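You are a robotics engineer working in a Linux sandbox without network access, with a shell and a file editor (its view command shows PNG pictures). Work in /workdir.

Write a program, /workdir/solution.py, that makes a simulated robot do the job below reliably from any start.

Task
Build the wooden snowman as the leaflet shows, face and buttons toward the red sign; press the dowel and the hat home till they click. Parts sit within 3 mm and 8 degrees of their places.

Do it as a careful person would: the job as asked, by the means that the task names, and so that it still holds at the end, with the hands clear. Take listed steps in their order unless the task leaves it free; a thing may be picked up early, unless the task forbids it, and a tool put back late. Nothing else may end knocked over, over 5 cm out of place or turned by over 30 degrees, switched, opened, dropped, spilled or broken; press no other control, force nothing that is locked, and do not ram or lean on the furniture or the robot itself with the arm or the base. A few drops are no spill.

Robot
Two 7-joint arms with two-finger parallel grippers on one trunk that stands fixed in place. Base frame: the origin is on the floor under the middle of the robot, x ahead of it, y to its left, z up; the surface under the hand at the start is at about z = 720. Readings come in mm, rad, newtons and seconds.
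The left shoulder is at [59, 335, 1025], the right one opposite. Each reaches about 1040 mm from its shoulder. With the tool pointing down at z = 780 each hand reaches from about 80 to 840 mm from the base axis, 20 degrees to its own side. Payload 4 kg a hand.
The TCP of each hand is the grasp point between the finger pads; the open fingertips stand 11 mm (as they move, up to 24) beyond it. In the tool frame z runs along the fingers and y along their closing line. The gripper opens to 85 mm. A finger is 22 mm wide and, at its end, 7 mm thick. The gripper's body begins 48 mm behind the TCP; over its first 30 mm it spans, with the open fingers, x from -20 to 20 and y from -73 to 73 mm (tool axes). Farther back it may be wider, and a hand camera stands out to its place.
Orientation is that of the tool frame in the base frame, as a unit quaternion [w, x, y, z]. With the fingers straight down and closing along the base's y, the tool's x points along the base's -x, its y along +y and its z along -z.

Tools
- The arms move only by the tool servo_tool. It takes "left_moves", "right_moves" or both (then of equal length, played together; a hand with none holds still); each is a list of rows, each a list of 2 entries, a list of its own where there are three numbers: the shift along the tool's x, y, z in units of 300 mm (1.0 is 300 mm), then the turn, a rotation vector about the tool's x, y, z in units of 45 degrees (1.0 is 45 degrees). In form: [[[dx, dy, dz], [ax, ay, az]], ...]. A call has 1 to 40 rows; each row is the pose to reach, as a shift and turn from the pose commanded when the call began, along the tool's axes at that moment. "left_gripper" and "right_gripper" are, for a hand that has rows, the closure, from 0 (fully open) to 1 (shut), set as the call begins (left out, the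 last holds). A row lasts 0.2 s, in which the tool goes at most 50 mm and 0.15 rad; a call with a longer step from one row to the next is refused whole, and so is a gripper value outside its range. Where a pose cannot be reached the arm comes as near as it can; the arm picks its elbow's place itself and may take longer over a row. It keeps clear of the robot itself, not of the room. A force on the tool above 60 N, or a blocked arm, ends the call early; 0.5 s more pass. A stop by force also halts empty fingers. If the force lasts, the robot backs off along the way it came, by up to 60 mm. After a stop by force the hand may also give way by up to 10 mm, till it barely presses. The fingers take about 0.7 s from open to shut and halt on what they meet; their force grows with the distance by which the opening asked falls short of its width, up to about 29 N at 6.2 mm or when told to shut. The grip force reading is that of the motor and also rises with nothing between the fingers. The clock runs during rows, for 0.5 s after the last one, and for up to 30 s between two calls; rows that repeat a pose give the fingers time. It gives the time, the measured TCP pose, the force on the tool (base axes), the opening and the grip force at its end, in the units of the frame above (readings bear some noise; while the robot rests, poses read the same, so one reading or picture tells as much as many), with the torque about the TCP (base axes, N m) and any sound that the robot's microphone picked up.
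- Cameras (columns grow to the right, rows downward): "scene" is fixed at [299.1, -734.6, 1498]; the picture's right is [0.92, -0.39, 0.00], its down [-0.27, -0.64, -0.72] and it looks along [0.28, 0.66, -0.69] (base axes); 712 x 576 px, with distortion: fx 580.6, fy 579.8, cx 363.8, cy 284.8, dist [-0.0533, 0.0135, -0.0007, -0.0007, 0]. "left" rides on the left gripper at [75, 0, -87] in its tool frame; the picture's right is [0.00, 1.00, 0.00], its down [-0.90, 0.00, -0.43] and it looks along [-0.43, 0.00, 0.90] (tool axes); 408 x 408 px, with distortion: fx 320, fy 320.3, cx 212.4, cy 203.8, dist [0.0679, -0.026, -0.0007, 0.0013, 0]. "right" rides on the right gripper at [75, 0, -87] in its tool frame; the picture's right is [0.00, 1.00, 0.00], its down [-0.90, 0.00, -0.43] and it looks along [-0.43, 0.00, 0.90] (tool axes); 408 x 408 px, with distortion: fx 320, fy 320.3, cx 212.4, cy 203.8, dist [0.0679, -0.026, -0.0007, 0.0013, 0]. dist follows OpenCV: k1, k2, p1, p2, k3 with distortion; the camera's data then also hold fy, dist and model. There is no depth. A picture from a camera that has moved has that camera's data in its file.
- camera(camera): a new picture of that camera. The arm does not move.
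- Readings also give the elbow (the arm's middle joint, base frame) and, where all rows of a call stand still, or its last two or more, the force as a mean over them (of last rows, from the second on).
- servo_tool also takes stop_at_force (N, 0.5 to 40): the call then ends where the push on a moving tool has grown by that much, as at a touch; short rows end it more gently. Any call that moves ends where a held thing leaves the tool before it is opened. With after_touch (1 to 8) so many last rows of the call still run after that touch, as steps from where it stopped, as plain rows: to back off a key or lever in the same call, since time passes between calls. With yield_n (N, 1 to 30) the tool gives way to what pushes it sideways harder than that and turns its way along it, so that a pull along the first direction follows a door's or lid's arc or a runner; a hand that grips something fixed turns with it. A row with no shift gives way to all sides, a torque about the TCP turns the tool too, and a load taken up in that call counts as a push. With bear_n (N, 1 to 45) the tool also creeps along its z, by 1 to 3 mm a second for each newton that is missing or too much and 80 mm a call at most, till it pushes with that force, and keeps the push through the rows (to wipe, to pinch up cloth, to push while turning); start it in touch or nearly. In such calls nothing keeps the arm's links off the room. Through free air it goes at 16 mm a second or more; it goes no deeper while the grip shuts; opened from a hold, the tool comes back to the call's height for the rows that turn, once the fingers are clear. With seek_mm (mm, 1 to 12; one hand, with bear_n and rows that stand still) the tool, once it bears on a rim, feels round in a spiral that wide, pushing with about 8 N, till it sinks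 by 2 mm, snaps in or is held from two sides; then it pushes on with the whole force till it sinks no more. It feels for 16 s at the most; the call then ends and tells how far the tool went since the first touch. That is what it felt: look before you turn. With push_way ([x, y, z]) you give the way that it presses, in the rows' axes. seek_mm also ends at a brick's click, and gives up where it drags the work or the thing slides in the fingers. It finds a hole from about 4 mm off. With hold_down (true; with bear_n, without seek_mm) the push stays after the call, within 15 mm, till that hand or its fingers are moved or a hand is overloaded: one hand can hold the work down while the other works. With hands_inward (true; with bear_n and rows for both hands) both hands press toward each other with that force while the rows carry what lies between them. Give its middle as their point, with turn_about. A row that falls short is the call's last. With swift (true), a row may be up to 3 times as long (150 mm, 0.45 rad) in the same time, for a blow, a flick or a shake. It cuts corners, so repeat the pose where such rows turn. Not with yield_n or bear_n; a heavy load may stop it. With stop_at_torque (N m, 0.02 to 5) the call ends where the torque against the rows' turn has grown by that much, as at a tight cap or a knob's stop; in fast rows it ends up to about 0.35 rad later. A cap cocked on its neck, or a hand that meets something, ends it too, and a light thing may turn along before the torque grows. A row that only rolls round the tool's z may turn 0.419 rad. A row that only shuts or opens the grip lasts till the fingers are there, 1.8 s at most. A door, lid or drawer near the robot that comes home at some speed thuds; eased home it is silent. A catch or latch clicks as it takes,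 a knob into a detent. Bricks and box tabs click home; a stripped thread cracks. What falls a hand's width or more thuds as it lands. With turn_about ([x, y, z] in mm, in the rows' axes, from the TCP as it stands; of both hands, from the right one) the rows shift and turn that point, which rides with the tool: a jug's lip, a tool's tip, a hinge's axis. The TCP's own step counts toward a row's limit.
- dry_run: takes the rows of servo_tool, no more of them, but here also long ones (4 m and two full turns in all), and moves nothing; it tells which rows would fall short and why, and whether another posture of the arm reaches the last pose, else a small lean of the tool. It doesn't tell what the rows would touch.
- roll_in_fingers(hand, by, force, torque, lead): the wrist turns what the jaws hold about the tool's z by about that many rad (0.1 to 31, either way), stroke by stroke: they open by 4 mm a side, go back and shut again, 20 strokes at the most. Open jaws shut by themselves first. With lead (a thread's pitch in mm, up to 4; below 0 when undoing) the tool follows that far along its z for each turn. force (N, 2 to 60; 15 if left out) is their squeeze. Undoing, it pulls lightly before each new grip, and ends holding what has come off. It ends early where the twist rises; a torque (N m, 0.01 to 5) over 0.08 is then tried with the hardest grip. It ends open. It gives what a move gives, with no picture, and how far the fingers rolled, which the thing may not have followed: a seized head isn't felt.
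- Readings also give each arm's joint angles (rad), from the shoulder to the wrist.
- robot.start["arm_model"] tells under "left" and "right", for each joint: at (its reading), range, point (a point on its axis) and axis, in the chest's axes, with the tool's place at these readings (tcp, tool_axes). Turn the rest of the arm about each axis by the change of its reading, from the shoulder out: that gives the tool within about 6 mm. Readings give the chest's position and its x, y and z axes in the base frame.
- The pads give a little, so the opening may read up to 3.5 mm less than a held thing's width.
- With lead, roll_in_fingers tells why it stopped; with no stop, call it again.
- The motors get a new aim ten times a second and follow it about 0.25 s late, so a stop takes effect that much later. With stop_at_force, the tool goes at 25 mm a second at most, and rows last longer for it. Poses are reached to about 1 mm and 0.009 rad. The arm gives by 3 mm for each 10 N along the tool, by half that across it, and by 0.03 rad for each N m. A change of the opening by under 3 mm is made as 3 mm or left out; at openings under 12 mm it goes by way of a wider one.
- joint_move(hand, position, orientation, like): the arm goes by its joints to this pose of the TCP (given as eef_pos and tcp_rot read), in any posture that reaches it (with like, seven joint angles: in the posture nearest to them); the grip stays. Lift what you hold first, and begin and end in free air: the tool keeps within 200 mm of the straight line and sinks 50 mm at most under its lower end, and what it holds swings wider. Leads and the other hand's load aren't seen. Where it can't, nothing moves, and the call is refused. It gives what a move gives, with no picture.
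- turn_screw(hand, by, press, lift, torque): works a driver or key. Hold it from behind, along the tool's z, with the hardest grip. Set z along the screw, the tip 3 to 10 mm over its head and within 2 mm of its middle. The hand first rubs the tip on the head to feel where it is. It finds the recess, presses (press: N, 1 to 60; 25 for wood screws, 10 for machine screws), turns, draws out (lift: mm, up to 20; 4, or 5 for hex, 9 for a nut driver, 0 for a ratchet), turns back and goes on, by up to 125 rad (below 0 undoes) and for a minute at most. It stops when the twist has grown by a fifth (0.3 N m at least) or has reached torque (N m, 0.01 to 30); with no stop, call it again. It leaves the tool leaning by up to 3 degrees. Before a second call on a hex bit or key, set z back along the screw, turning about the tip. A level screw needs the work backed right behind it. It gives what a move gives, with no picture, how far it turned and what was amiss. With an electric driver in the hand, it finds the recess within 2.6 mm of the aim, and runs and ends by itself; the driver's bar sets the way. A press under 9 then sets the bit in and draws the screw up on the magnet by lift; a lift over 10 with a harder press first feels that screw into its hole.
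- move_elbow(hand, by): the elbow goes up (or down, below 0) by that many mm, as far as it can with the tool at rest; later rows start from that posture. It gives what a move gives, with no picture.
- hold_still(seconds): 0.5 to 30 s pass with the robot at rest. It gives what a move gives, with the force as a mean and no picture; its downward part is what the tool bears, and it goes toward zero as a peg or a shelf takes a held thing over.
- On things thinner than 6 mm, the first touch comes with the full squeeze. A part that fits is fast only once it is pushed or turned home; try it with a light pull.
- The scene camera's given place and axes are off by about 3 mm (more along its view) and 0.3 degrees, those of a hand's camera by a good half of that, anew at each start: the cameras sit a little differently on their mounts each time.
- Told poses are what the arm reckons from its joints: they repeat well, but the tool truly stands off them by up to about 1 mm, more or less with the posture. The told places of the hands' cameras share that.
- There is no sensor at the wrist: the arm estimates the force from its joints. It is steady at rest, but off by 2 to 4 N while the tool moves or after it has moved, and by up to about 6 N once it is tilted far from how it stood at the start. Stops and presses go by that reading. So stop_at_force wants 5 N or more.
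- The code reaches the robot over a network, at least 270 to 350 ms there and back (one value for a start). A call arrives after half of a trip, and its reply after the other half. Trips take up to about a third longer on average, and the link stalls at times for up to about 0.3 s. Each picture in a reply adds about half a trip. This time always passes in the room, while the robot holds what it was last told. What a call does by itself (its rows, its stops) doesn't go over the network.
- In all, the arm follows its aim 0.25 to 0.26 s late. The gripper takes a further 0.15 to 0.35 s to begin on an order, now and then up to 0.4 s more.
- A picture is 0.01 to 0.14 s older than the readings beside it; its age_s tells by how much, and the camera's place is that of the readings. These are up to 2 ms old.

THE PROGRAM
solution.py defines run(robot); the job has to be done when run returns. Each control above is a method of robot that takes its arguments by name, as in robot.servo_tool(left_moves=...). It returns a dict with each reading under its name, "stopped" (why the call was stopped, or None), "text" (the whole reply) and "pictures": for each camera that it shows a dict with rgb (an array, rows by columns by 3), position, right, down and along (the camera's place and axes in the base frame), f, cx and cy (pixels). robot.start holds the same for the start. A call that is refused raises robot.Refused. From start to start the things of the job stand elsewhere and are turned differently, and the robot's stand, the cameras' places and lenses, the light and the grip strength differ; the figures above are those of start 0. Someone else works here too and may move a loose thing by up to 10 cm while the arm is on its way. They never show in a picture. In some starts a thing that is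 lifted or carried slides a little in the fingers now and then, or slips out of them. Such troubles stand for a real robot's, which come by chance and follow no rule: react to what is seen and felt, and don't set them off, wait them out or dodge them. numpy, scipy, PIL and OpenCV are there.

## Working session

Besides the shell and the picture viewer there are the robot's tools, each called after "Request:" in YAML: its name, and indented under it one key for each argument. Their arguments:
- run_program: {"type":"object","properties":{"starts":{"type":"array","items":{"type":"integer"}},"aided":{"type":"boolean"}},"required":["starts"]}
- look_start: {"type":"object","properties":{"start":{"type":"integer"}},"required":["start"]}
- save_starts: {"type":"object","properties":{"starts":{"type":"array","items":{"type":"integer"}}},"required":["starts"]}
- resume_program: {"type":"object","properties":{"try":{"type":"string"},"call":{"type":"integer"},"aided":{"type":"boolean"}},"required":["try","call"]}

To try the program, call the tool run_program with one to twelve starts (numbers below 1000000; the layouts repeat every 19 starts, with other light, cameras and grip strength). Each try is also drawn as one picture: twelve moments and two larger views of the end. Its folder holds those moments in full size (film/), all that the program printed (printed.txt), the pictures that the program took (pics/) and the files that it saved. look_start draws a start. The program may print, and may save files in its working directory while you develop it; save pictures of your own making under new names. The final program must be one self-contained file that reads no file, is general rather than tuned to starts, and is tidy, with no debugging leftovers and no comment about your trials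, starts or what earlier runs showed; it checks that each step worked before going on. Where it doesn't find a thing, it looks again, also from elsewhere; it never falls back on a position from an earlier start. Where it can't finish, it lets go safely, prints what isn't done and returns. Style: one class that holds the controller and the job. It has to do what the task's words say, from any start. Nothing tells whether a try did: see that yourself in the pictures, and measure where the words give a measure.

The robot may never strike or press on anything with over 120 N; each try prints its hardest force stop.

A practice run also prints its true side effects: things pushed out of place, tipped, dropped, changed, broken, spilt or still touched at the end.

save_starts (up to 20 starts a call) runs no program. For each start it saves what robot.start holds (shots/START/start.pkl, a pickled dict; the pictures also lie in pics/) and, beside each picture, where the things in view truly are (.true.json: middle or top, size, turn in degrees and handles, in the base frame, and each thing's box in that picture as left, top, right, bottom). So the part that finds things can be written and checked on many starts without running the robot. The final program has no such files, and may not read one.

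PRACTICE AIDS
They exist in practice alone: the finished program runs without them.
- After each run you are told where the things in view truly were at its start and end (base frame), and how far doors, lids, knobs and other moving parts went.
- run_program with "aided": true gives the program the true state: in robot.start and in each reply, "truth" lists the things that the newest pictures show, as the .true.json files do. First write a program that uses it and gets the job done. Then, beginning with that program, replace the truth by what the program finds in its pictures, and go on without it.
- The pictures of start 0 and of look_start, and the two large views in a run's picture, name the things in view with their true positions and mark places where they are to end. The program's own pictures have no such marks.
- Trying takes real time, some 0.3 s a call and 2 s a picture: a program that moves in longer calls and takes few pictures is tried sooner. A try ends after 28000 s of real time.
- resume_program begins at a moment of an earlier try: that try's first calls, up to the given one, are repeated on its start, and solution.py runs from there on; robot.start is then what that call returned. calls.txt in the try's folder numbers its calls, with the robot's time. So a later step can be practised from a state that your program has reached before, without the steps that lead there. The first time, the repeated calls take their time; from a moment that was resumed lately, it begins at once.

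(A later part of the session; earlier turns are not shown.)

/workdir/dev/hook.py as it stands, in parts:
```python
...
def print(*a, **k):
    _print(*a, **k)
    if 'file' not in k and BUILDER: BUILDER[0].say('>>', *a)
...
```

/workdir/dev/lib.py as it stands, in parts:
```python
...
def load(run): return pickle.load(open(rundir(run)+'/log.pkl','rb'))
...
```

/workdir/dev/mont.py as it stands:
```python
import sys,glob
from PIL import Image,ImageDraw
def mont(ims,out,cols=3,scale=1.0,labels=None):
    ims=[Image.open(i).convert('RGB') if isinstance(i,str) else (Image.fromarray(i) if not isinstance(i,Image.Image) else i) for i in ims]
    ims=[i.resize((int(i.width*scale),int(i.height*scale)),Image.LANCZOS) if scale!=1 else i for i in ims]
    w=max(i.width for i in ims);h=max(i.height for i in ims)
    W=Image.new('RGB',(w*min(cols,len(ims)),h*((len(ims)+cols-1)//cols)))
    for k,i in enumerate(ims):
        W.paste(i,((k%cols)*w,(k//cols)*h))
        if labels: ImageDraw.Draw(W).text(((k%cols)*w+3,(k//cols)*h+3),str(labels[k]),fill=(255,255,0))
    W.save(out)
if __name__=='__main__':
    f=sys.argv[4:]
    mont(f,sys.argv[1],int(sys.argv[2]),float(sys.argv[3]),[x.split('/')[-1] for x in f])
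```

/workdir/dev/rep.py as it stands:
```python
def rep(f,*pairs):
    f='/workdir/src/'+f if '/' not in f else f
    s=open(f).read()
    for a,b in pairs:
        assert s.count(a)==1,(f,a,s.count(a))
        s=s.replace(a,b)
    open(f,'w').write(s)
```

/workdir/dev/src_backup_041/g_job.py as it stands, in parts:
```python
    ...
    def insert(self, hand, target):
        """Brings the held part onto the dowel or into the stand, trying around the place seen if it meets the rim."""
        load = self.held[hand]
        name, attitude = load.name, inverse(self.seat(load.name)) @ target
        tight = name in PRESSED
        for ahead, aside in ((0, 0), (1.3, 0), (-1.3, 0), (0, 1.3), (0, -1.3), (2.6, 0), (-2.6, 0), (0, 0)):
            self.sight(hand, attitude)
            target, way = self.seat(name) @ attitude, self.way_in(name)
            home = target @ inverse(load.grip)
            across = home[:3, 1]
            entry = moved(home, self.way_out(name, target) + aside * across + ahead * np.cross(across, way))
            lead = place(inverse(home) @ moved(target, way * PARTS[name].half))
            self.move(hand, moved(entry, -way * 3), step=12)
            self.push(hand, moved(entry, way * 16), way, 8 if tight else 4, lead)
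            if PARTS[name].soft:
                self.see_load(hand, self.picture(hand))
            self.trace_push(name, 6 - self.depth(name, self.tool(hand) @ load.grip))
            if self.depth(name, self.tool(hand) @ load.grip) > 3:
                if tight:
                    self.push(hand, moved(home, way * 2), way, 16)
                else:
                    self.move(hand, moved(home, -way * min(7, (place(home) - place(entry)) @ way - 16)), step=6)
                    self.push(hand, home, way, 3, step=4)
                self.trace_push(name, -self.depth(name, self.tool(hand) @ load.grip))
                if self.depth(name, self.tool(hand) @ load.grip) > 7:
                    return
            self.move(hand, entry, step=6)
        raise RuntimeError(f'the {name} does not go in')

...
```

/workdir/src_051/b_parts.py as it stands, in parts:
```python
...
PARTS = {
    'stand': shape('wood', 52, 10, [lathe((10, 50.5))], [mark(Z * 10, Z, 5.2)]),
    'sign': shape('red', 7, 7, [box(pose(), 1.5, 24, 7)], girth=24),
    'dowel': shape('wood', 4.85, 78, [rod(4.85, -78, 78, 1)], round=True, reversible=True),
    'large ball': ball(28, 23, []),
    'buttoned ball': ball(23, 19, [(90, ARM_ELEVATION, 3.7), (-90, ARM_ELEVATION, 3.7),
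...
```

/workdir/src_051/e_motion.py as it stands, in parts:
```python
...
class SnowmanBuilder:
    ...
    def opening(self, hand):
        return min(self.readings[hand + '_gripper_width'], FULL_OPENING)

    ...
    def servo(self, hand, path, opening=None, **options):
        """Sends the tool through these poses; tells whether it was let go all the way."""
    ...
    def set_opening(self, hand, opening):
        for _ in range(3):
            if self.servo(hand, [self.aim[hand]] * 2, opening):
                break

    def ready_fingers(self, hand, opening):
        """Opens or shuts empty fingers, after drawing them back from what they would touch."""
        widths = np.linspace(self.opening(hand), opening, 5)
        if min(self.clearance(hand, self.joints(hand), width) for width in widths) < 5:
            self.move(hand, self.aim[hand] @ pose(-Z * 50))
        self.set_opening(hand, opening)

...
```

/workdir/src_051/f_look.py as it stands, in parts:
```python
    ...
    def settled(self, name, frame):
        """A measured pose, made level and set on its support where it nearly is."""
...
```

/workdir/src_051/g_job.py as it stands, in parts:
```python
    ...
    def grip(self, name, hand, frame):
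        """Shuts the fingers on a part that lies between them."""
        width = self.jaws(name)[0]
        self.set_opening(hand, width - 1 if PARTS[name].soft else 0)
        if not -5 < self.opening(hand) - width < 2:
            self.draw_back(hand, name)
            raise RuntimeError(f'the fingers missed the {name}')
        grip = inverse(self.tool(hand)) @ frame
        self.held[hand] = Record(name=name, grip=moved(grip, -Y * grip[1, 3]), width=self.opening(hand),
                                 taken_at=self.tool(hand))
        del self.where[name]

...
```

Request:
run_program:
  starts: [203,208,206,39]
  aided: true

```text
start 203: the program ran to its end; ended at 528 s after 315 calls; force stops 0; side effects: none; picture: runs/054_start203/film.png
truly, at the start (base frame, mm): large ball middle [687.0, 76.0, 749.0], turned -77.0 degrees; buttoned ball middle [536.0, 1.0, 745.0], turned 81.0 degrees; felt scarf middle [603.0, 317.0, 730.0], turned -165.0 degrees; snowman head middle [605.0, -3.0, 742.0], turned 79.0 degrees; hat brim middle [705.0, -335.0, 737.0], turned -90.0 degrees; carrot nose middle [585.0, 155.0, 742.0], turned 180.0 degrees; twig arm middle [565.0, 247.0, 742.0], turned 90.0 degrees; twig arm middle [575.0, -447.0, 742.0], turned -90.0 degrees; long dowel middle [715.0, -235.0, 804.0], turned -180.0 degrees; hat crown middle [615.0, -447.0, 739.0], turned 174.0 degrees; log stand middle [645.0, -115.0, 743.0], turned -90.0 degrees; snowman project board middle [625.0, -115.0, 738.0], turned -90.0 degrees
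truly, at the end (base frame, mm): large ball middle [687.0, 76.0, 749.0], turned -77.0 degrees; buttoned ball middle [536.0, 1.0, 745.0], turned 81.0 degrees; felt scarf middle [603.0, 316.0, 730.0], turned -165.0 degrees; snowman head middle [605.0, -3.0, 742.0], turned 79.0 degrees; hat brim middle [705.0, -335.0, 737.0], turned -90.0 degrees; carrot nose middle [585.0, 155.0, 742.0], turned -180.0 degrees; twig arm middle [565.0, 247.0, 742.0], turned 90.0 degrees; twig arm middle [575.0, -447.0, 742.0], turned -90.0 degrees; long dowel middle [715.0, -235.0, 804.0], turned 180.0 degrees; hat crown middle [615.0, -447.0, 739.0], turned 174.0 degrees; log stand middle [645.0, -115.0, 743.0], turned -90.0 degrees; snowman project board middle [625.0, -115.0, 738.0], turned -90.0 degrees
RES t0 s43 l 43.2/0.0 36.0/1.6 36.0/1.7 36.0/1.3 36.0/1.8 36.0/1.8 z 19.7 tilt 1 
RES t15 s0 l 36.0/1.7 36.0/1.6 36.0/1.0 36.0/1.7 36.0/1.5 z 22.0 tilt 1 
RES t15 s43 l 43.2/0.1 36.0/1.7 36.0/1.9 36.0/1.2 36.0/1.5 36.0/1.4 z 19.9 tilt 1 
RES t0 s0 l 36.0/1.6 36.0/2.0 36.0/1.5 36.0/1.3 36.0/1.3 z 19.8 tilt 1 
RES t0 s0 l 36.0/1.6 36.0/1.4 36.0/1.4 36.0/2.0 36.0/1.6 z 18.8 tilt 1 
RES t15 s43 l 43.2/0.1 36.0/1.4 36.0/1.7 36.0/1.6 36.0/1.7 36.0/1.5 z 20.3 tilt 0 
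RES t15 s0 l 36.0/1.9 36.0/1.6 36.0/1.7 36.0/1.6 36.0/1.9 z 21.8 tilt 2 
RES t0 s0 l 36.0/1.6 36.0/1.4 36.0/1.5 36.0/1.2 36.0/1.6 z 19.2 tilt 1 
RES t15 s43 l 43.2/0.1 36.0/2.0 36.0/1.2 36.0/1.1 36.0/1.9 36.0/1.4 z 21.9 tilt 1 
RES t15 s0 l 36.0/1.8 36.0/1.5 36.0/2.1 36.0/2.0 36.0/1.6 z 21.0 tilt 1 
RES t0 s43 l 43.2/0.1 36.0/1.6 36.0/1.6 36.0/1.5 36.0/1.4 36.0/1.1 z 20.1 tilt 0 
RES t0 s43 l 43.2/0.0 36.0/1.6 36.0/1.3 36.0/1.0 36.0/2.2 36.0/1.7 z 19.8 tilt 0

start 208: the program ran to its end; ended at 478 s after 310 calls; force stops 0; side effects: none; picture: runs/054_start208/film.png
truly, at the start (base frame, mm): large ball middle [752.0, 124.0, 749.0], turned 6.0 degrees; buttoned ball middle [533.0, -310.0, 745.0], turned 66.0 degrees; felt scarf middle [527.0, 147.0, 730.0], turned 65.0 degrees; snowman head middle [609.0, -264.0, 742.0], turned 109.0 degrees; hat brim middle [705.0, -335.0, 737.0], turned -90.0 degrees; carrot nose middle [585.0, 155.0, 742.0], turned 180.0 degrees; twig arm middle [565.0, 247.0, 742.0], turned 90.0 degrees; twig arm middle [575.0, -447.0, 742.0], turned -90.0 degrees; long dowel middle [715.0, -235.0, 804.0], turned 180.0 degrees; hat crown middle [677.0, -496.0, 739.0], turned -30.0 degrees; log stand middle [645.0, -115.0, 743.0], turned -90.0 degrees; snowman project board middle [625.0, -115.0, 738.0], turned -90.0 degrees
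truly, at the end (base frame, mm): large ball middle [752.0, 124.0, 749.0], turned 6.0 degrees; buttoned ball middle [533.0, -310.0, 745.0], turned 66.0 degrees; felt scarf middle [529.0, 148.0, 730.0], turned 67.0 degrees; snowman head middle [609.0, -264.0, 742.0], turned 109.0 degrees; hat brim middle [705.0, -335.0, 737.0], turned -90.0 degrees; carrot nose middle [585.0, 155.0, 742.0], turned -180.0 degrees; twig arm middle [565.0, 247.0, 742.0], turned 90.0 degrees; twig arm middle [575.0, -447.0, 742.0], turned -90.0 degrees; long dowel middle [715.0, -235.0, 804.0], turned 180.0 degrees; hat crown middle [677.0, -496.0, 739.0], turned -30.0 degrees; snowman project board middle [625.0, -115.0, 738.0], turned -90.0 degrees; log stand middle [645.0, -115.0, 743.0], turned -90.0 degrees
RES t15 s43 l 43.2/0.0 36.0/3.0 36.0/2.2 35.6/2.3 35.6/2.4 35.6/2.0 z 22.5 tilt 1 
RES t0 s0 l 36.0/2.3 35.6/1.8 35.6/1.9 35.6/1.9 35.6/2.0 z 19.8 tilt 1 
RES t0 s0 l 36.0/1.7 36.0/1.7 36.0/1.5 36.0/1.8 36.0/1.4 z 19.1 tilt 0 
RES t0 s43 l 42.8/0.1 34.7/4.0 34.4/3.1 34.4/2.7 34.4/2.7 34.4/2.9 z 19.8 tilt 0 
RES t0 s43 l 43.2/0.0 35.3/1.7 35.3/1.4 35.3/1.6 35.3/1.5 35.3/1.7 z 19.6 tilt 1 
RES t15 s0 l 36.4/0.8! 36.7/1.2 36.7/1.4 36.7/1.3 36.7/1.2 z 18.7 tilt 0 
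RES t15 s0 l 39.2/1.8! 38.0/6.6! 35.6/2.9 35.6/2.5 35.6/2.2 z 20.3 tilt 1 
RES t15 s0 l 36.4/1.7 36.4/1.4 36.4/1.7 36.4/1.5 36.4/1.5 z 22.4 tilt 0 
RES t15 s43 l 42.8/0.1 35.3/2.3 35.3/2.4 35.3/1.8 35.3/2.5 35.3/1.9 z 18.3 tilt 5 
RES t0 s43 l 43.2/0.2 37.3/2.0! 36.4/1.5! 36.0/1.9 36.0/1.5 36.0/1.2 z 19.4 tilt 0 
RES t15 s43 l 43.2/0.1 36.0/3.4 36.0/2.5 36.0/2.5 36.0/2.4 36.0/2.0 z 21.8 tilt 2 
RES t0 s0 l 36.0/2.5 36.0/1.6 36.0/1.5 36.0/2.0 36.0/1.5 z 19.0 tilt 1

start 206: the program ran to its end; ended at 630 s after 327 calls; force stops 0; side effects: none; picture: runs/054_start206/film.png
truly, at the start (base frame, mm): large ball middle [697.0, 123.0, 749.0], turned -78.0 degrees; buttoned ball middle [440.0, -86.0, 745.0], turned -94.0 degrees; felt scarf middle [422.0, 219.0, 729.0], turned 101.0 degrees; snowman head middle [496.0, 18.0, 742.0], turned -92.0 degrees; hat brim middle [655.0, -335.0, 737.0], turned -90.0 degrees; carrot nose middle [535.0, 155.0, 742.0], turned 180.0 degrees; twig arm middle [515.0, 247.0, 742.0], turned 90.0 degrees; twig arm middle [525.0, -447.0, 742.0], turned -90.0 degrees; long dowel middle [665.0, -235.0, 804.0], turned -180.0 degrees; hat crown middle [590.0, -388.0, 739.0], turned -54.0 degrees; log stand middle [595.0, -115.0, 743.0], turned -90.0 degrees; snowman project board middle [575.0, -115.0, 738.0], turned -90.0 degrees
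truly, at the end (base frame, mm): large ball middle [697.0, 123.0, 749.0], turned -78.0 degrees; buttoned ball middle [440.0, -86.0, 745.0], turned -94.0 degrees; felt scarf middle [423.0, 215.0, 729.0], turned 105.0 degrees; hat brim middle [655.0, -335.0, 737.0], turned -90.0 degrees; carrot nose middle [535.0, 155.0, 742.0], turned -180.0 degrees; twig arm middle [515.0, 247.0, 742.0], turned 90.0 degrees; twig arm middle [525.0, -447.0, 742.0], turned -90.0 degrees; long dowel middle [665.0, -235.0, 804.0], turned 180.0 degrees; hat crown middle [590.0, -388.0, 739.0], turned -54.0 degrees; snowman project board middle [575.0, -115.0, 738.0], turned -90.0 degrees; log stand middle [595.0, -115.0, 743.0], turned -90.0 degrees
RES t15 s43 r 43.2/0.1 36.0/1.5 36.0/2.2 36.0/2.0 36.0/1.9 36.0/1.6 z 22.1 tilt 17 
RES t15 s43 r 43.5/0.0 36.5/1.3 36.5/2.1 36.5/1.8 36.5/1.6 36.5/1.2 z 19.5 tilt 18 
RES t0 s0 r 36.0/0.0! 36.5/1.1 36.5/1.3 36.5/1.3 36.5/0.2 z 20.6 tilt 17 
RES t0 s0 r 36.0/1.7 36.0/1.2 36.0/1.6 36.0/2.2 36.0/2.2 z 20.8 tilt 18 
RES t0 s43 r 42.9/0.0 36.5/2.3 36.0/1.4 36.0/1.9 36.0/2.0 36.0/1.8 z 21.4 tilt 18 
RES t15 s43 r 43.2/0.1 36.5/0.5! 36.5/1.2 36.5/1.3 36.5/1.3 36.5/0.9 z 22.8 tilt 18 
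RES t15 s0 r 36.0/1.4 36.0/1.8 36.0/1.4 36.0/1.2 36.0/1.6 z 20.5 tilt 19 
RES t15 s0 r 36.5/1.6 36.5/1.8 36.5/1.8 36.5/1.8 36.5/1.7 z 23.2 tilt 18 
RES t0 s43 r 43.2/0.3 35.7/2.2 36.0/2.0 36.0/2.0 36.0/2.3 36.0/1.9 z 22.0 tilt 17 
RES t0 s43 r 43.5/0.2 36.5/2.2 36.5/1.7 36.5/1.9 36.5/2.3 36.5/2.1 z 20.5 tilt 15 
RES t15 s0 r 29.6/15.4! 36.0/1.9 36.0/1.6 36.0/1.9 36.0/2.3 z 20.3 tilt 19 
RES t0 s0 r 36.0/2.0 36.0/1.7 36.0/1.2 36.0/1.9 36.0/1.2 z 21.2 tilt 18

start 39: the program ran to its end; ended at 496 s after 310 calls; force stops 0; side effects: none; picture: runs/054_start39/film.png
truly, at the start (base frame, mm): large ball middle [644.0, 58.0, 749.0], turned -107.0 degrees; buttoned ball middle [434.0, -125.0, 745.0], turned -71.0 degrees; felt scarf middle [665.0, 297.0, 730.0], turned 118.0 degrees; snowman head middle [472.0, 55.0, 742.0], turned 160.0 degrees; hat brim middle [655.0, -285.0, 737.0], turned -90.0 degrees; carrot nose middle [535.0, 205.0, 742.0], turned 180.0 degrees; twig arm middle [515.0, 297.0, 742.0], turned 90.0 degrees; twig arm middle [525.0, -397.0, 742.0], turned -90.0 degrees; long dowel middle [665.0, -185.0, 804.0], turned 180.0 degrees; hat crown middle [671.0, -455.0, 739.0], turned -57.0 degrees; log stand middle [595.0, -65.0, 743.0], turned -90.0 degrees; snowman project board middle [575.0, -65.0, 738.0], turned -90.0 degrees
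truly, at the end (base frame, mm): large ball middle [644.0, 58.0, 749.0], turned -107.0 degrees; buttoned ball middle [434.0, -125.0, 745.0], turned -71.0 degrees; felt scarf middle [669.0, 297.0, 730.0], turned 115.0 degrees; snowman head middle [472.0, 55.0, 742.0], turned 160.0 degrees; hat brim middle [655.0, -285.0, 737.0], turned -90.0 degrees; carrot nose middle [535.0, 205.0, 742.0], turned -180.0 degrees; twig arm middle [515.0, 297.0, 742.0], turned 90.0 degrees; twig arm middle [525.0, -397.0, 742.0], turned -90.0 degrees; long dowel middle [665.0, -185.0, 804.0], turned 180.0 degrees; hat crown middle [671.0, -455.0, 739.0], turned -57.0 degrees; log stand middle [595.0, -65.0, 743.0], turned -90.0 degrees; snowman project board middle [575.0, -65.0, 738.0], turned -90.0 degrees; snowman leaflet middle [865.0, -42.0, 853.0], turned -89.0 degrees
RES t15 s0 l 36.0/2.0 36.0/1.6 36.0/2.0 36.0/1.3 36.0/1.8 z 17.5 tilt 7 
RES t0 s0 l 36.3/1.9! 36.3/1.5 36.3/1.4 36.3/1.5 36.3/1.0 z 19.8 tilt 0 
RES t0 s0 l 36.0/3.1 36.0/2.4 36.0/2.1 36.0/1.9 36.0/2.5 z 20.0 tilt 0 
RES t15 s0 l 35.7/2.0 35.7/2.1 35.7/2.7 35.7/2.1 35.7/1.6 z 19.2 tilt 1 
RES t15 s43 l 43.2/0.0 36.3/2.6 36.0/1.5 36.0/2.1 36.0/1.8 36.0/1.5 z 21.9 tilt 1 
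RES t0 s43 l 42.9/0.0 33.6/4.8! 36.9/1.3 36.9/1.6 36.9/1.1 36.9/1.0 z 19.6 tilt 0 
RES t0 s0 l 36.3/2.7 36.3/1.6 36.3/2.2 36.3/2.3 36.3/2.7 z 19.1 tilt 1 
RES t15 s43 l 42.9/0.1 36.3/1.9! 36.3/1.8 36.3/1.8 36.3/1.5 36.3/1.1 z 22.5 tilt 1 
RES t0 s43 l 43.2/0.1 36.0/3.3 35.7/2.2 35.7/2.6 35.7/1.9 35.7/2.2 z 19.2 tilt 0 
RES t15 s43 l 43.2/0.4 36.0/3.1 35.7/2.2 35.7/1.8 35.7/1.8 35.7/2.8 z 19.2 tilt 0 
RES t15 s0 l 35.7/2.5 35.7/1.9 35.7/2.2 35.7/1.8 35.7/2.0 z 22.6 tilt 1 
RES t0 s43 l 43.2/0.0 36.3/1.7 36.3/2.0 36.3/1.5 36.3/2.0 36.3/1.6 z 19.5 tilt 0
```

```bash
cd /workdir; grep -n "TAILS_WIDTH" src/*.py; python - <<'E'
exec(open('/workdir/dev/lib.py').read())
import os
for d in sorted(glob.glob('/workdir/runs/0*')):
    if not os.path.exists(d+'/calls.pkl'): continue
    C=pickle.load(open(d+'/calls.pkl','rb'))
    for i,(n,name,k,aim,fn,r) in enumerate(C):
        for h in ('left','right'):
            g=k.get(h+'_gripper')
            if g is not None and fn=='grip' and 5<85*(1-g)<28:
                print(d[-12:],n,f'{85*(1-g):.1f}',[(c[5][h+'_gripper_width'],c[5][h+'_finger_force']) for c in C[i:i+3]])
E
```

```text
src/b_parts.py:7:ARM_ELEVATION, TAILS, TAILS_WIDTH = 25.0, -145.0, 20.5
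src/g_job.py:77:            return TAILS_WIDTH, TAILS_WIDTH + 8Traceback (most recent call last):
  File "<stdin>", line 6, in <module>
ValueError: not enough values to unpack (expected 6, got 4)
```

```bash
cd /workdir; python - <<'E'
exec(open('/workdir/dev/lib.py').read())
import os
for d in sorted(glob.glob('/workdir/runs/0*')):
    if not os.path.exists(d+'/calls.pkl'): continue
    C=pickle.load(open(d+'/calls.pkl','rb'))
    if not C or len(C[0])!=6: continue
    for i,(n,name,k,aim,fn,r) in enumerate(C):
        for h in ('left','right'):
            g=k.get(h+'_gripper')
            if g is not None and fn=='grip' and 5<85*(1-g)<28:
                print(d[-12:],n,f'{85*(1-g):.1f}',[(c[5][h+'_gripper_width'],c[5][h+'_finger_force']) for c in C[i:i+3]])
E
```

```text
/045_start25 19 19.5 [(20.0, 1.6), (20.0, 1.4), (28.8, 0.0)]
/047_start52 627 19.5 [(24.0, 2.2), (20.0, 1.0), (20.0, 0.6)]
/047_start52 628 19.5 [(20.0, 1.0), (20.0, 0.6), (28.8, 0.1)]
/047_start53 666 19.5 [(19.9, 1.5), (19.9, 0.8), (19.9, 0.4)]
/047_start53 667 19.5 [(19.9, 0.8), (19.9, 0.4), (28.9, 0.0)]
/047_start57 675 19.5 [(17.3, 31.0), (21.8, 0.1), (19.2, 1.9)]
```

```bash
cd /workdir; python - <<'E'
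exec(open('/workdir/dev/rep.py').read())
rep('e_motion.py',('''    def ready_fingers(self, hand, opening):''','''    def squeeze(self, hand, opening):
        """Shuts the fingers to an opening on something soft, and waits till they have settled."""
        self.servo(hand, [self.aim[hand]] * 2, opening)
        for _ in range(4):
            before = self.opening(hand)
            if self.servo(hand, [self.aim[hand]] * 2) and abs(self.opening(hand) - before) < 0.7:
                break

    def ready_fingers(self, hand, opening):'''))
rep('g_job.py',('''        self.set_opening(hand, width - 1 if PARTS[name].soft else 0)
''','''        if PARTS[name].soft:
            self.squeeze(hand, width - 1)
        else:
            self.set_opening(hand, 0)
'''))
E
(OMP_NUM_THREADS=1 timeout 500 python dev/sim.py "[1]" "[0,3]" 2>&1 | tail -8); dev/build.sh dev/x2.py; cat dev/sum.sh; cat dev/tr.sh
```

```text
L0 seed 1 stand [595. -66.] ok rows 3075 swings 12 pics 125 plans 14 room 0.13 low 6.4 51s moved ['large ball', 'scarf', 'head', 'brim']
L3 seed 1 stand [ 645. -115.] ok rows 2615 swings 12 pics 109 plans 11 room 0.15 low 3.5 45s moved ['large ball', 'left twig']
2060 solution.py
#!/bin/bash
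# sum.sh run : troubles, plans per step and pushes for each start
for d in /workdir/runs/$(printf %03d $1)_start*; do s=${d##*start}; echo "== $s (layout $((s%19)))  $(tail -1 $d/trace.txt | cut -c1-60)"
/workdir/dev/tr.sh $1 $s | grep "pushed" | awk '{printf "%s:%s ", substr($4,1,2), $(NF-2)}'; echo
/workdir/dev/tr.sh $1 $s | grep "PLAN" | awk '{printf "%s ", substr($4,1,4)}'; echo
/workdir/dev/tr.sh $1 $s | grep ">>\|thud\|stopped" | grep -v "snowman is built" | cut -c1-120; done
#!/bin/bash
# tr.sh run start [from-step]
f=$(ls -d /workdir/runs/$(printf %03d $1)_start$2)/trace.txt
if [ -n "$3" ]; then sed -n "/=== STEP $3/,\$p" $f; else cat $f; fi | sed 's/  */ /g; s/\[ /[/g; s/ \]/]/g; s/ lead \(0.0\|inf\)//; s/truetilt/tt/; s/share /s/; s/CALL servo_tool//; s/; the commanded.*//' | cut -c1-150
```

Request:
run_program:
  starts: [212,213,214,215,216,217,218,219,220,221,222,223]
  aided: true

```text
start 212: the program ran to its end; ended at 1386 s after 660 calls; force stops 0; side effects: none; picture: runs/055_start212/film.png
truly, at the start (base frame, mm): large ball middle [751.0, -166.0, 749.0], turned 151.0 degrees; buttoned ball middle [600.0, -241.0, 745.0], turned -43.0 degrees; felt scarf middle [647.0, 137.0, 730.0], turned -34.0 degrees; snowman head middle [414.0, 115.0, 736.0], turned -108.0 degrees; hat brim middle [705.0, -335.0, 737.0], turned -90.0 degrees; carrot nose middle [585.0, 155.0, 742.0], turned 180.0 degrees; twig arm middle [565.0, 247.0, 742.0], turned 90.0 degrees; twig arm middle [575.0, -447.0, 742.0], turned -90.0 degrees; long dowel middle [715.0, -235.0, 804.0], turned -180.0 degrees; hat crown middle [661.0, -474.0, 739.0], turned -120.0 degrees; log stand middle [645.0, -115.0, 743.0], turned -90.0 degrees; snowman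 project board middle [625.0, -115.0, 738.0], turned -90.0 degrees
truly, at the end (base frame, mm): large ball middle [646.0, -115.0, 769.0], turned -148.0 degrees; buttoned ball middle [645.0, -114.0, 811.0], turned -92.0 degrees; felt scarf middle [650.0, -112.0, 834.0], turned -92.0 degrees; snowman head middle [645.0, -114.0, 854.0], turned -92.0 degrees; hat brim middle [645.0, -114.0, 872.0], turned -32.0 degrees; carrot nose middle [618.0, -113.0, 854.0], turned 178.0 degrees; twig arm middle [647.0, -78.0, 828.0], turned 88.0 degrees; twig arm middle [644.0, -151.0, 828.0], turned -91.0 degrees; hat crown middle [644.0, -114.0, 888.0], turned 119.0 degrees
   REFUSED joint_move it found no way there; nothing moved
The snowman is built.

start 213: the program ran to its end; ended at 1275 s after 606 calls; force stops 0; side effects: none; picture: runs/055_start213/film.png
truly, at the start (base frame, mm): large ball middle [672.0, 28.0, 749.0], turned -103.0 degrees; buttoned ball middle [510.0, -269.0, 745.0], turned -10.0 degrees; felt scarf middle [516.0, 296.0, 730.0], turned -15.0 degrees; snowman head middle [509.0, 119.0, 742.0], turned 33.0 degrees; hat brim middle [705.0, -335.0, 737.0], turned -90.0 degrees; carrot nose middle [585.0, 155.0, 742.0], turned 180.0 degrees; twig arm middle [565.0, 247.0, 742.0], turned 90.0 degrees; twig arm middle [575.0, -447.0, 742.0], turned -90.0 degrees; long dowel middle [715.0, -235.0, 804.0], turned 180.0 degrees; hat crown middle [688.0, -450.0, 739.0], turned -171.0 degrees; log stand middle [645.0, -115.0, 743.0], turned -90.0 degrees; snowman project board middle [625.0, -115.0, 738.0], turned -90.0 degrees
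truly, at the end (base frame, mm): large ball middle [644.0, -115.0, 769.0], turned -44.0 degrees; buttoned ball middle [644.0, -114.0, 811.0], turned -89.0 degrees; felt scarf middle [648.0, -112.0, 834.0], turned -93.0 degrees; snowman head middle [644.0, -114.0, 854.0], turned -90.0 degrees; hat brim middle [644.0, -114.0, 872.0], turned 29.0 degrees; carrot nose middle [617.0, -114.0, 854.0], turned 179.0 degrees; twig arm middle [643.0, -78.0, 828.0], turned 90.0 degrees; twig arm middle [644.0, -151.0, 828.0], turned -89.0 degrees; hat crown middle [643.0, -114.0, 888.0], turned -110.0 degrees
The snowman is built.

start 214: the program ran to its end; ended at 1497 s after 675 calls; force stops 0; side effects: none; picture: runs/055_start214/film.png
truly, at the start (base frame, mm): large ball middle [810.0, 264.0, 743.0], turned -13.0 degrees; buttoned ball middle [482.0, -224.0, 745.0], turned -154.0 degrees; felt scarf middle [434.0, 329.0, 730.0], turned 45.0 degrees; snowman head middle [479.0, 104.0, 742.0], turned -127.0 degrees; hat brim middle [655.0, -285.0, 737.0], turned -90.0 degrees; carrot nose middle [535.0, 205.0, 742.0], turned 180.0 degrees; twig arm middle [515.0, 297.0, 742.0], turned 90.0 degrees; twig arm middle [525.0, -397.0, 742.0], turned -90.0 degrees; long dowel middle [665.0, -185.0, 804.0], turned 180.0 degrees; hat crown middle [668.0, -395.0, 739.0], turned -151.0 degrees; log stand middle [595.0, -65.0, 743.0], turned -90.0 degrees; snowman project board middle [575.0, -65.0, 738.0], turned -90.0 degrees; snowman leaflet middle [868.0, -130.0, 853.0], turned -96.0 degrees
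truly, at the end (base frame, mm): large ball middle [595.0, -64.0, 769.0], turned -14.0 degrees; buttoned ball middle [595.0, -64.0, 811.0], turned -90.0 degrees; felt scarf middle [599.0, -61.0, 834.0], turned -90.0 degrees; snowman head middle [595.0, -64.0, 854.0], turned -90.0 degrees; hat brim middle [594.0, -64.0, 872.0], turned 56.0 degrees; carrot nose middle [567.0, -64.0, 854.0], turned 180.0 degrees; twig arm middle [595.0, -28.0, 828.0], turned 90.0 degrees; twig arm middle [595.0, -101.0, 828.0], turned -90.0 degrees; hat crown middle [594.0, -64.0, 888.0], turned 89.0 degrees
The snowman is built.

start 215: the program ran to its end; ended at 1382 s after 643 calls; force stops 0; side effects: none; picture: runs/055_start215/film.png
truly, at the start (base frame, mm): large ball middle [702.0, 187.0, 749.0], turned -85.0 degrees; buttoned ball middle [448.0, -333.0, 745.0], turned -81.0 degrees; felt scarf middle [460.0, 438.0, 730.0], turned -95.0 degrees; snowman head middle [490.0, 221.0, 742.0], turned 102.0 degrees; hat brim middle [655.0, -185.0, 737.0], turned -90.0 degrees; carrot nose middle [535.0, 305.0, 742.0], turned 180.0 degrees; twig arm middle [515.0, 397.0, 742.0], turned 90.0 degrees; twig arm middle [525.0, -297.0, 742.0], turned -90.0 degrees; long dowel middle [665.0, -85.0, 804.0], turned 180.0 degrees; hat crown middle [618.0, -346.0, 739.0], turned -45.0 degrees; log stand middle [595.0, 35.0, 743.0], turned -90.0 degrees; snowman project board middle [575.0, 35.0, 738.0], turned -90.0 degrees
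truly, at the end (base frame, mm): large ball middle [595.0, 35.0, 769.0], turned -145.0 degrees; buttoned ball middle [594.0, 35.0, 811.0], turned -91.0 degrees; felt scarf middle [599.0, 38.0, 834.0], turned -91.0 degrees; snowman head middle [594.0, 36.0, 854.0], turned -91.0 degrees; hat brim middle [594.0, 36.0, 872.0], turned -146.0 degrees; carrot nose middle [567.0, 36.0, 854.0], turned -180.0 degrees; twig arm middle [595.0, 72.0, 828.0], turned 89.0 degrees; twig arm middle [594.0, -1.0, 828.0], turned -90.0 degrees; hat crown middle [594.0, 36.0, 888.0], turned 74.0 degrees
The snowman is built.

start 216: the program ran to its end; ended at 1293 s after 618 calls; force stops 0; side effects: none; picture: runs/055_start216/film.png
truly, at the start (base frame, mm): large ball middle [696.0, 105.0, 749.0], turned 43.0 degrees; buttoned ball middle [496.0, -204.0, 745.0], turned 94.0 degrees; felt scarf middle [494.0, 243.0, 730.0], turned -62.0 degrees; snowman head middle [507.0, 94.0, 742.0], turned 75.0 degrees; hat brim middle [655.0, -235.0, 737.0], turned -90.0 degrees; carrot nose middle [535.0, 255.0, 742.0], turned 180.0 degrees; twig arm middle [515.0, 347.0, 742.0], turned 90.0 degrees; twig arm middle [525.0, -347.0, 742.0], turned -90.0 degrees; long dowel middle [665.0, -135.0, 804.0], turned -180.0 degrees; hat crown middle [583.0, -358.0, 739.0], turned -100.0 degrees; log stand middle [595.0, -15.0, 743.0], turned -90.0 degrees; snowman project board middle [575.0, -15.0, 738.0], turned -90.0 degrees
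truly, at the end (base frame, mm): large ball middle [595.0, -16.0, 769.0], turned 103.0 degrees; buttoned ball middle [595.0, -16.0, 811.0], turned -92.0 degrees; felt scarf middle [600.0, -13.0, 834.0], turned -92.0 degrees; snowman head middle [595.0, -15.0, 854.0], turned -92.0 degrees; hat brim middle [595.0, -16.0, 872.0], turned 147.0 degrees; carrot nose middle [568.0, -15.0, 854.0], turned -180.0 degrees; twig arm middle [596.0, 21.0, 828.0], turned 88.0 degrees; twig arm middle [594.0, -52.0, 828.0], turned -92.0 degrees; hat crown middle [594.0, -16.0, 888.0], turned 78.0 degrees
The snowman is built.

start 217: the program ran to its end; ended at 1111 s after 535 calls; force stops 0; side effects: none; picture: runs/055_start217/film.png
truly, at the start (base frame, mm): large ball middle [616.0, 158.0, 749.0], turned 70.0 degrees; buttoned ball middle [586.0, -317.0, 745.0], turned 147.0 degrees; felt scarf middle [546.0, 300.0, 730.0], turned -92.0 degrees; snowman head middle [433.0, -216.0, 742.0], turned -113.0 degrees; hat brim middle [655.0, -285.0, 737.0], turned -90.0 degrees; carrot nose middle [535.0, 205.0, 742.0], turned 180.0 degrees; twig arm middle [515.0, 297.0, 742.0], turned 90.0 degrees; twig arm middle [525.0, -397.0, 742.0], turned -90.0 degrees; long dowel middle [665.0, -185.0, 804.0], turned 180.0 degrees; hat crown middle [631.0, -396.0, 739.0], turned -169.0 degrees; log stand middle [595.0, -65.0, 743.0], turned -90.0 degrees; snowman project board middle [575.0, -65.0, 738.0], turned -90.0 degrees; snowman leaflet middle [869.0, -80.0, 853.0], turned -91.0 degrees
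truly, at the end (base frame, mm): large ball middle [594.0, -65.0, 769.0], turned 159.0 degrees; buttoned ball middle [594.0, -64.0, 811.0], turned -96.0 degrees; felt scarf middle [598.0, -62.0, 834.0], turned -96.0 degrees; snowman head middle [595.0, -64.0, 854.0], turned -92.0 degrees; hat brim middle [594.0, -64.0, 872.0], turned -176.0 degrees; carrot nose middle [568.0, -63.0, 854.0], turned 177.0 degrees; twig arm middle [576.0, 1.0, 742.0], turned 85.0 degrees; twig arm middle [525.0, -397.0, 742.0], turned -90.0 degrees; hat crown middle [594.0, -64.0, 888.0], turned -53.0 degrees
nose: the nose slipped out of the fingers
nose: cannot make out how the nose lies
left twig: the left twig slipped out of the fingers
left twig: no hand can get at the left twig
left twig: no hand can get at the left twig
left twig: no hand can get at the left twig
left twig: no hand can get at the left twig
left twig: no hand can get at the left twig
left twig: no hand can get at the left twig
Not done: left twig, right twig

start 218: the program ran to its end; ended at 1389 s after 639 calls; force stops 0; side effects: none; picture: runs/055_start218/film.png
truly, at the start (base frame, mm): large ball middle [695.0, -111.0, 749.0], turned -166.0 degrees; buttoned ball middle [433.0, -198.0, 745.0], turned -52.0 degrees; felt scarf middle [646.0, 294.0, 730.0], turned 123.0 degrees; snowman head middle [525.0, 51.0, 742.0], turned -54.0 degrees; hat brim middle [655.0, -285.0, 737.0], turned -90.0 degrees; carrot nose middle [535.0, 205.0, 742.0], turned 180.0 degrees; twig arm middle [515.0, 297.0, 742.0], turned 90.0 degrees; twig arm middle [525.0, -397.0, 742.0], turned -90.0 degrees; long dowel middle [665.0, -185.0, 804.0], turned 180.0 degrees; hat crown middle [639.0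, -431.0, 739.0], turned 27.0 degrees; log stand middle [595.0, -65.0, 743.0], turned -90.0 degrees; snowman project board middle [575.0, -65.0, 738.0], turned -90.0 degrees
truly, at the end (base frame, mm): large ball middle [596.0, -65.0, 769.0], turned -76.0 degrees; buttoned ball middle [596.0, -65.0, 811.0], turned -89.0 degrees; felt scarf middle [600.0, -63.0, 834.0], turned -89.0 degrees; snowman head middle [596.0, -65.0, 854.0], turned -89.0 degrees; hat brim middle [595.0, -65.0, 872.0], turned -33.0 degrees; carrot nose middle [568.0, -66.0, 854.0], turned -179.0 degrees; twig arm middle [595.0, -29.0, 828.0], turned 91.0 degrees; twig arm middle [596.0, -102.0, 828.0], turned -89.0 degrees; hat crown middle [596.0, -65.0, 888.0], turned -121.0 degrees
   REFUSED joint_move it found no way there; nothing moved
The snowman is built.

start 219: the program ran to its end; ended at 1728 s after 795 calls; force stops 0; side effects: none; picture: runs/055_start219/film.png
truly, at the start (base frame, mm): large ball middle [671.0, 57.0, 749.0], turned -143.0 degrees; buttoned ball middle [499.0, 37.0, 745.0], turned 97.0 degrees; felt scarf middle [684.0, 268.0, 730.0], turned -136.0 degrees; snowman head middle [522.0, 115.0, 742.0], turned 112.0 degrees; hat brim middle [705.0, -285.0, 737.0], turned -90.0 degrees; carrot nose middle [585.0, 205.0, 742.0], turned 180.0 degrees; twig arm middle [565.0, 297.0, 742.0], turned 90.0 degrees; twig arm middle [575.0, -397.0, 742.0], turned -90.0 degrees; long dowel middle [715.0, -185.0, 804.0], turned 180.0 degrees; hat crown middle [715.0, -461.0, 739.0], turned -67.0 degrees; log stand middle [645.0, -65.0, 743.0], turned -90.0 degrees; snowman project board middle [625.0, -65.0, 738.0], turned -90.0 degrees
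truly, at the end (base frame, mm): large ball middle [646.0, -63.0, 769.0], turned -91.0 degrees; buttoned ball middle [645.0, -63.0, 811.0], turned -92.0 degrees; felt scarf middle [650.0, -60.0, 834.0], turned -92.0 degrees; snowman head middle [646.0, -62.0, 854.0], turned -89.0 degrees; hat brim middle [646.0, -62.0, 872.0], turned 61.0 degrees; carrot nose middle [619.0, -62.0, 854.0], turned -180.0 degrees; twig arm middle [647.0, -26.0, 828.0], turned 88.0 degrees; twig arm middle [644.0, -99.0, 828.0], turned -93.0 degrees; hat crown middle [646.0, -62.0, 888.0], turned 114.0 degrees
The snowman is built.

start 220: the program ran to its end; ended at 1268 s after 618 calls; force stops 0; side effects: none; picture: runs/055_start220/film.png
truly, at the start (base frame, mm): large ball middle [782.0, 270.0, 743.0], turned 124.0 degrees; buttoned ball middle [448.0, -374.0, 745.0], turned 144.0 degrees; felt scarf middle [472.0, 290.0, 730.0], turned 123.0 degrees; snowman head middle [368.0, 158.0, 736.0], turned -81.0 degrees; hat brim middle [655.0, -285.0, 737.0], turned -90.0 degrees; carrot nose middle [535.0, 205.0, 742.0], turned 180.0 degrees; twig arm middle [515.0, 297.0, 742.0], turned 90.0 degrees; twig arm middle [525.0, -397.0, 742.0], turned -90.0 degrees; long dowel middle [665.0, -185.0, 804.0], turned 180.0 degrees; hat crown middle [593.0, -370.0, 739.0], turned -24.0 degrees; log stand middle [595.0, -65.0, 743.0], turned -90.0 degrees; snowman project board middle [575.0, -65.0, 738.0], turned -90.0 degrees; snowman leaflet middle [850.0, -26.0, 853.0], turned -91.0 degrees
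truly, at the end (base frame, mm): large ball middle [596.0, -66.0, 769.0], turned -176.0 degrees; buttoned ball middle [595.0, -65.0, 811.0], turned -89.0 degrees; felt scarf middle [600.0, -62.0, 834.0], turned -89.0 degrees; snowman head middle [596.0, -64.0, 854.0], turned -89.0 degrees; hat brim middle [595.0, -64.0, 872.0], turned -88.0 degrees; carrot nose middle [568.0, -65.0, 854.0], turned -180.0 degrees; twig arm middle [595.0, -28.0, 828.0], turned 91.0 degrees; twig arm middle [596.0, -101.0, 828.0], turned -90.0 degrees; hat crown middle [595.0, -64.0, 888.0], turned 127.0 degrees
The snowman is built.

start 221: the program ran to its end; ended at 1467 s after 691 calls; force stops 0; side effects: none; picture: runs/055_start221/film.png
truly, at the start (base frame, mm): large ball middle [620.0, 38.0, 749.0], turned 47.0 degrees; buttoned ball middle [472.0, -452.0, 745.0], turned 18.0 degrees; felt scarf middle [455.0, 219.0, 730.0], turned 145.0 degrees; snowman head middle [509.0, 18.0, 742.0], turned 30.0 degrees; hat brim middle [655.0, -335.0, 737.0], turned -90.0 degrees; carrot nose middle [535.0, 155.0, 742.0], turned 180.0 degrees; twig arm middle [515.0, 247.0, 742.0], turned 90.0 degrees; twig arm middle [525.0, -447.0, 742.0], turned -90.0 degrees; long dowel middle [665.0, -235.0, 804.0], turned 180.0 degrees; hat crown middle [628.0, -447.0, 739.0], turned 52.0 degrees; log stand middle [595.0, -115.0, 743.0], turned -90.0 degrees; snowman project board middle [575.0, -115.0, 738.0], turned -90.0 degrees; snowman leaflet middle [864.0, -157.0, 853.0], turned -89.0 degrees
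truly, at the end (base frame, mm): large ball middle [596.0, -115.0, 769.0], turned 12.0 degrees; buttoned ball middle [596.0, -114.0, 811.0], turned -90.0 degrees; felt scarf middle [600.0, -112.0, 834.0], turned -90.0 degrees; snowman head middle [596.0, -114.0, 854.0], turned -90.0 degrees; hat brim middle [596.0, -114.0, 872.0], turned -86.0 degrees; carrot nose middle [569.0, -114.0, 854.0], turned 179.0 degrees; twig arm middle [596.0, -78.0, 828.0], turned 90.0 degrees; twig arm middle [596.0, -151.0, 828.0], turned -90.0 degrees; hat crown middle [595.0, -114.0, 888.0], turned 82.0 degrees; log stand middle [595.0, -115.0, 743.0], turned -90.0 degrees; snowman project board middle [575.0, -115.0, 738.0], turned -90.0 degrees
   REFUSED joint_move it found no way there; nothing moved
   REFUSED joint_move it found no way there; nothing moved
The snowman is built.

start 222: the program ran to its end; ended at 1567 s after 734 calls; force stops 0; side effects: none; picture: runs/055_start222/film.png
truly, at the start (base frame, mm): large ball middle [687.0, 76.0, 749.0], turned -77.0 degrees; buttoned ball middle [536.0, 1.0, 745.0], turned 81.0 degrees; felt scarf middle [603.0, 317.0, 730.0], turned -165.0 degrees; snowman head middle [605.0, -3.0, 742.0], turned 79.0 degrees; hat brim middle [705.0, -335.0, 737.0], turned -90.0 degrees; carrot nose middle [585.0, 155.0, 742.0], turned 180.0 degrees; twig arm middle [565.0, 247.0, 742.0], turned 90.0 degrees; twig arm middle [575.0, -447.0, 742.0], turned -90.0 degrees; long dowel middle [715.0, -235.0, 804.0], turned 180.0 degrees; hat crown middle [615.0, -447.0, 739.0], turned 174.0 degrees; log stand middle [645.0, -115.0, 743.0], turned -90.0 degrees; snowman project board middle [625.0, -115.0,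 738.0], turned -90.0 degrees
truly, at the end (base frame, mm): large ball middle [646.0, -114.0, 769.0], turned -17.0 degrees; buttoned ball middle [646.0, -113.0, 811.0], turned -90.0 degrees; felt scarf middle [650.0, -111.0, 834.0], turned -90.0 degrees; snowman head middle [646.0, -114.0, 854.0], turned -90.0 degrees; hat brim middle [646.0, -114.0, 872.0], turned 138.0 degrees; carrot nose middle [619.0, -114.0, 854.0], turned -179.0 degrees; twig arm middle [645.0, -77.0, 828.0], turned 90.0 degrees; twig arm middle [645.0, -150.0, 828.0], turned -90.0 degrees; hat crown middle [645.0, -113.0, 888.0], turned -64.0 degrees
scarf: cannot see how the scarf sits in the fingers
The snowman is built.

start 223: the program ran to its end; ended at 1990 s after 937 calls; force stops 0; side effects: none; picture: runs/055_start223/film.png
truly, at the start (base frame, mm): large ball middle [666.0, 128.0, 749.0], turned 78.0 degrees; buttoned ball middle [595.0, -299.0, 745.0], turned 8.0 degrees; felt scarf middle [513.0, 346.0, 730.0], turned -103.0 degrees; snowman head middle [637.0, 40.0, 742.0], turned -105.0 degrees; hat brim middle [705.0, -285.0, 737.0], turned -90.0 degrees; carrot nose middle [585.0, 205.0, 742.0], turned 180.0 degrees; twig arm middle [565.0, 297.0, 742.0], turned 90.0 degrees; twig arm middle [575.0, -397.0, 742.0], turned -90.0 degrees; long dowel middle [715.0, -185.0, 804.0], turned -180.0 degrees; hat crown middle [677.0, -346.0, 739.0], turned -74.0 degrees; log stand middle [645.0, -65.0, 743.0], turned -90.0 degrees; snowman project board middle [625.0, -65.0, 738.0], turned -90.0 degrees
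truly, at the end (base frame, mm): large ball middle [645.0, -63.0, 769.0], turned 80.0 degrees; buttoned ball middle [645.0, -63.0, 811.0], turned -91.0 degrees; felt scarf middle [650.0, -60.0, 834.0], turned -89.0 degrees; snowman head middle [646.0, -62.0, 854.0], turned -90.0 degrees; hat brim middle [646.0, -62.0, 872.0], turned 63.0 degrees; carrot nose middle [619.0, -62.0, 854.0], turned 180.0 degrees; twig arm middle [646.0, -26.0, 828.0], turned 89.0 degrees; twig arm middle [645.0, -100.0, 828.0], turned -91.0 degrees; hat crown middle [645.0, -62.0, 888.0], turned -160.0 degrees
buttoned ball: the buttoned ball slipped out of the fingers
nose: the nose does not go in
The snowman is built.
```

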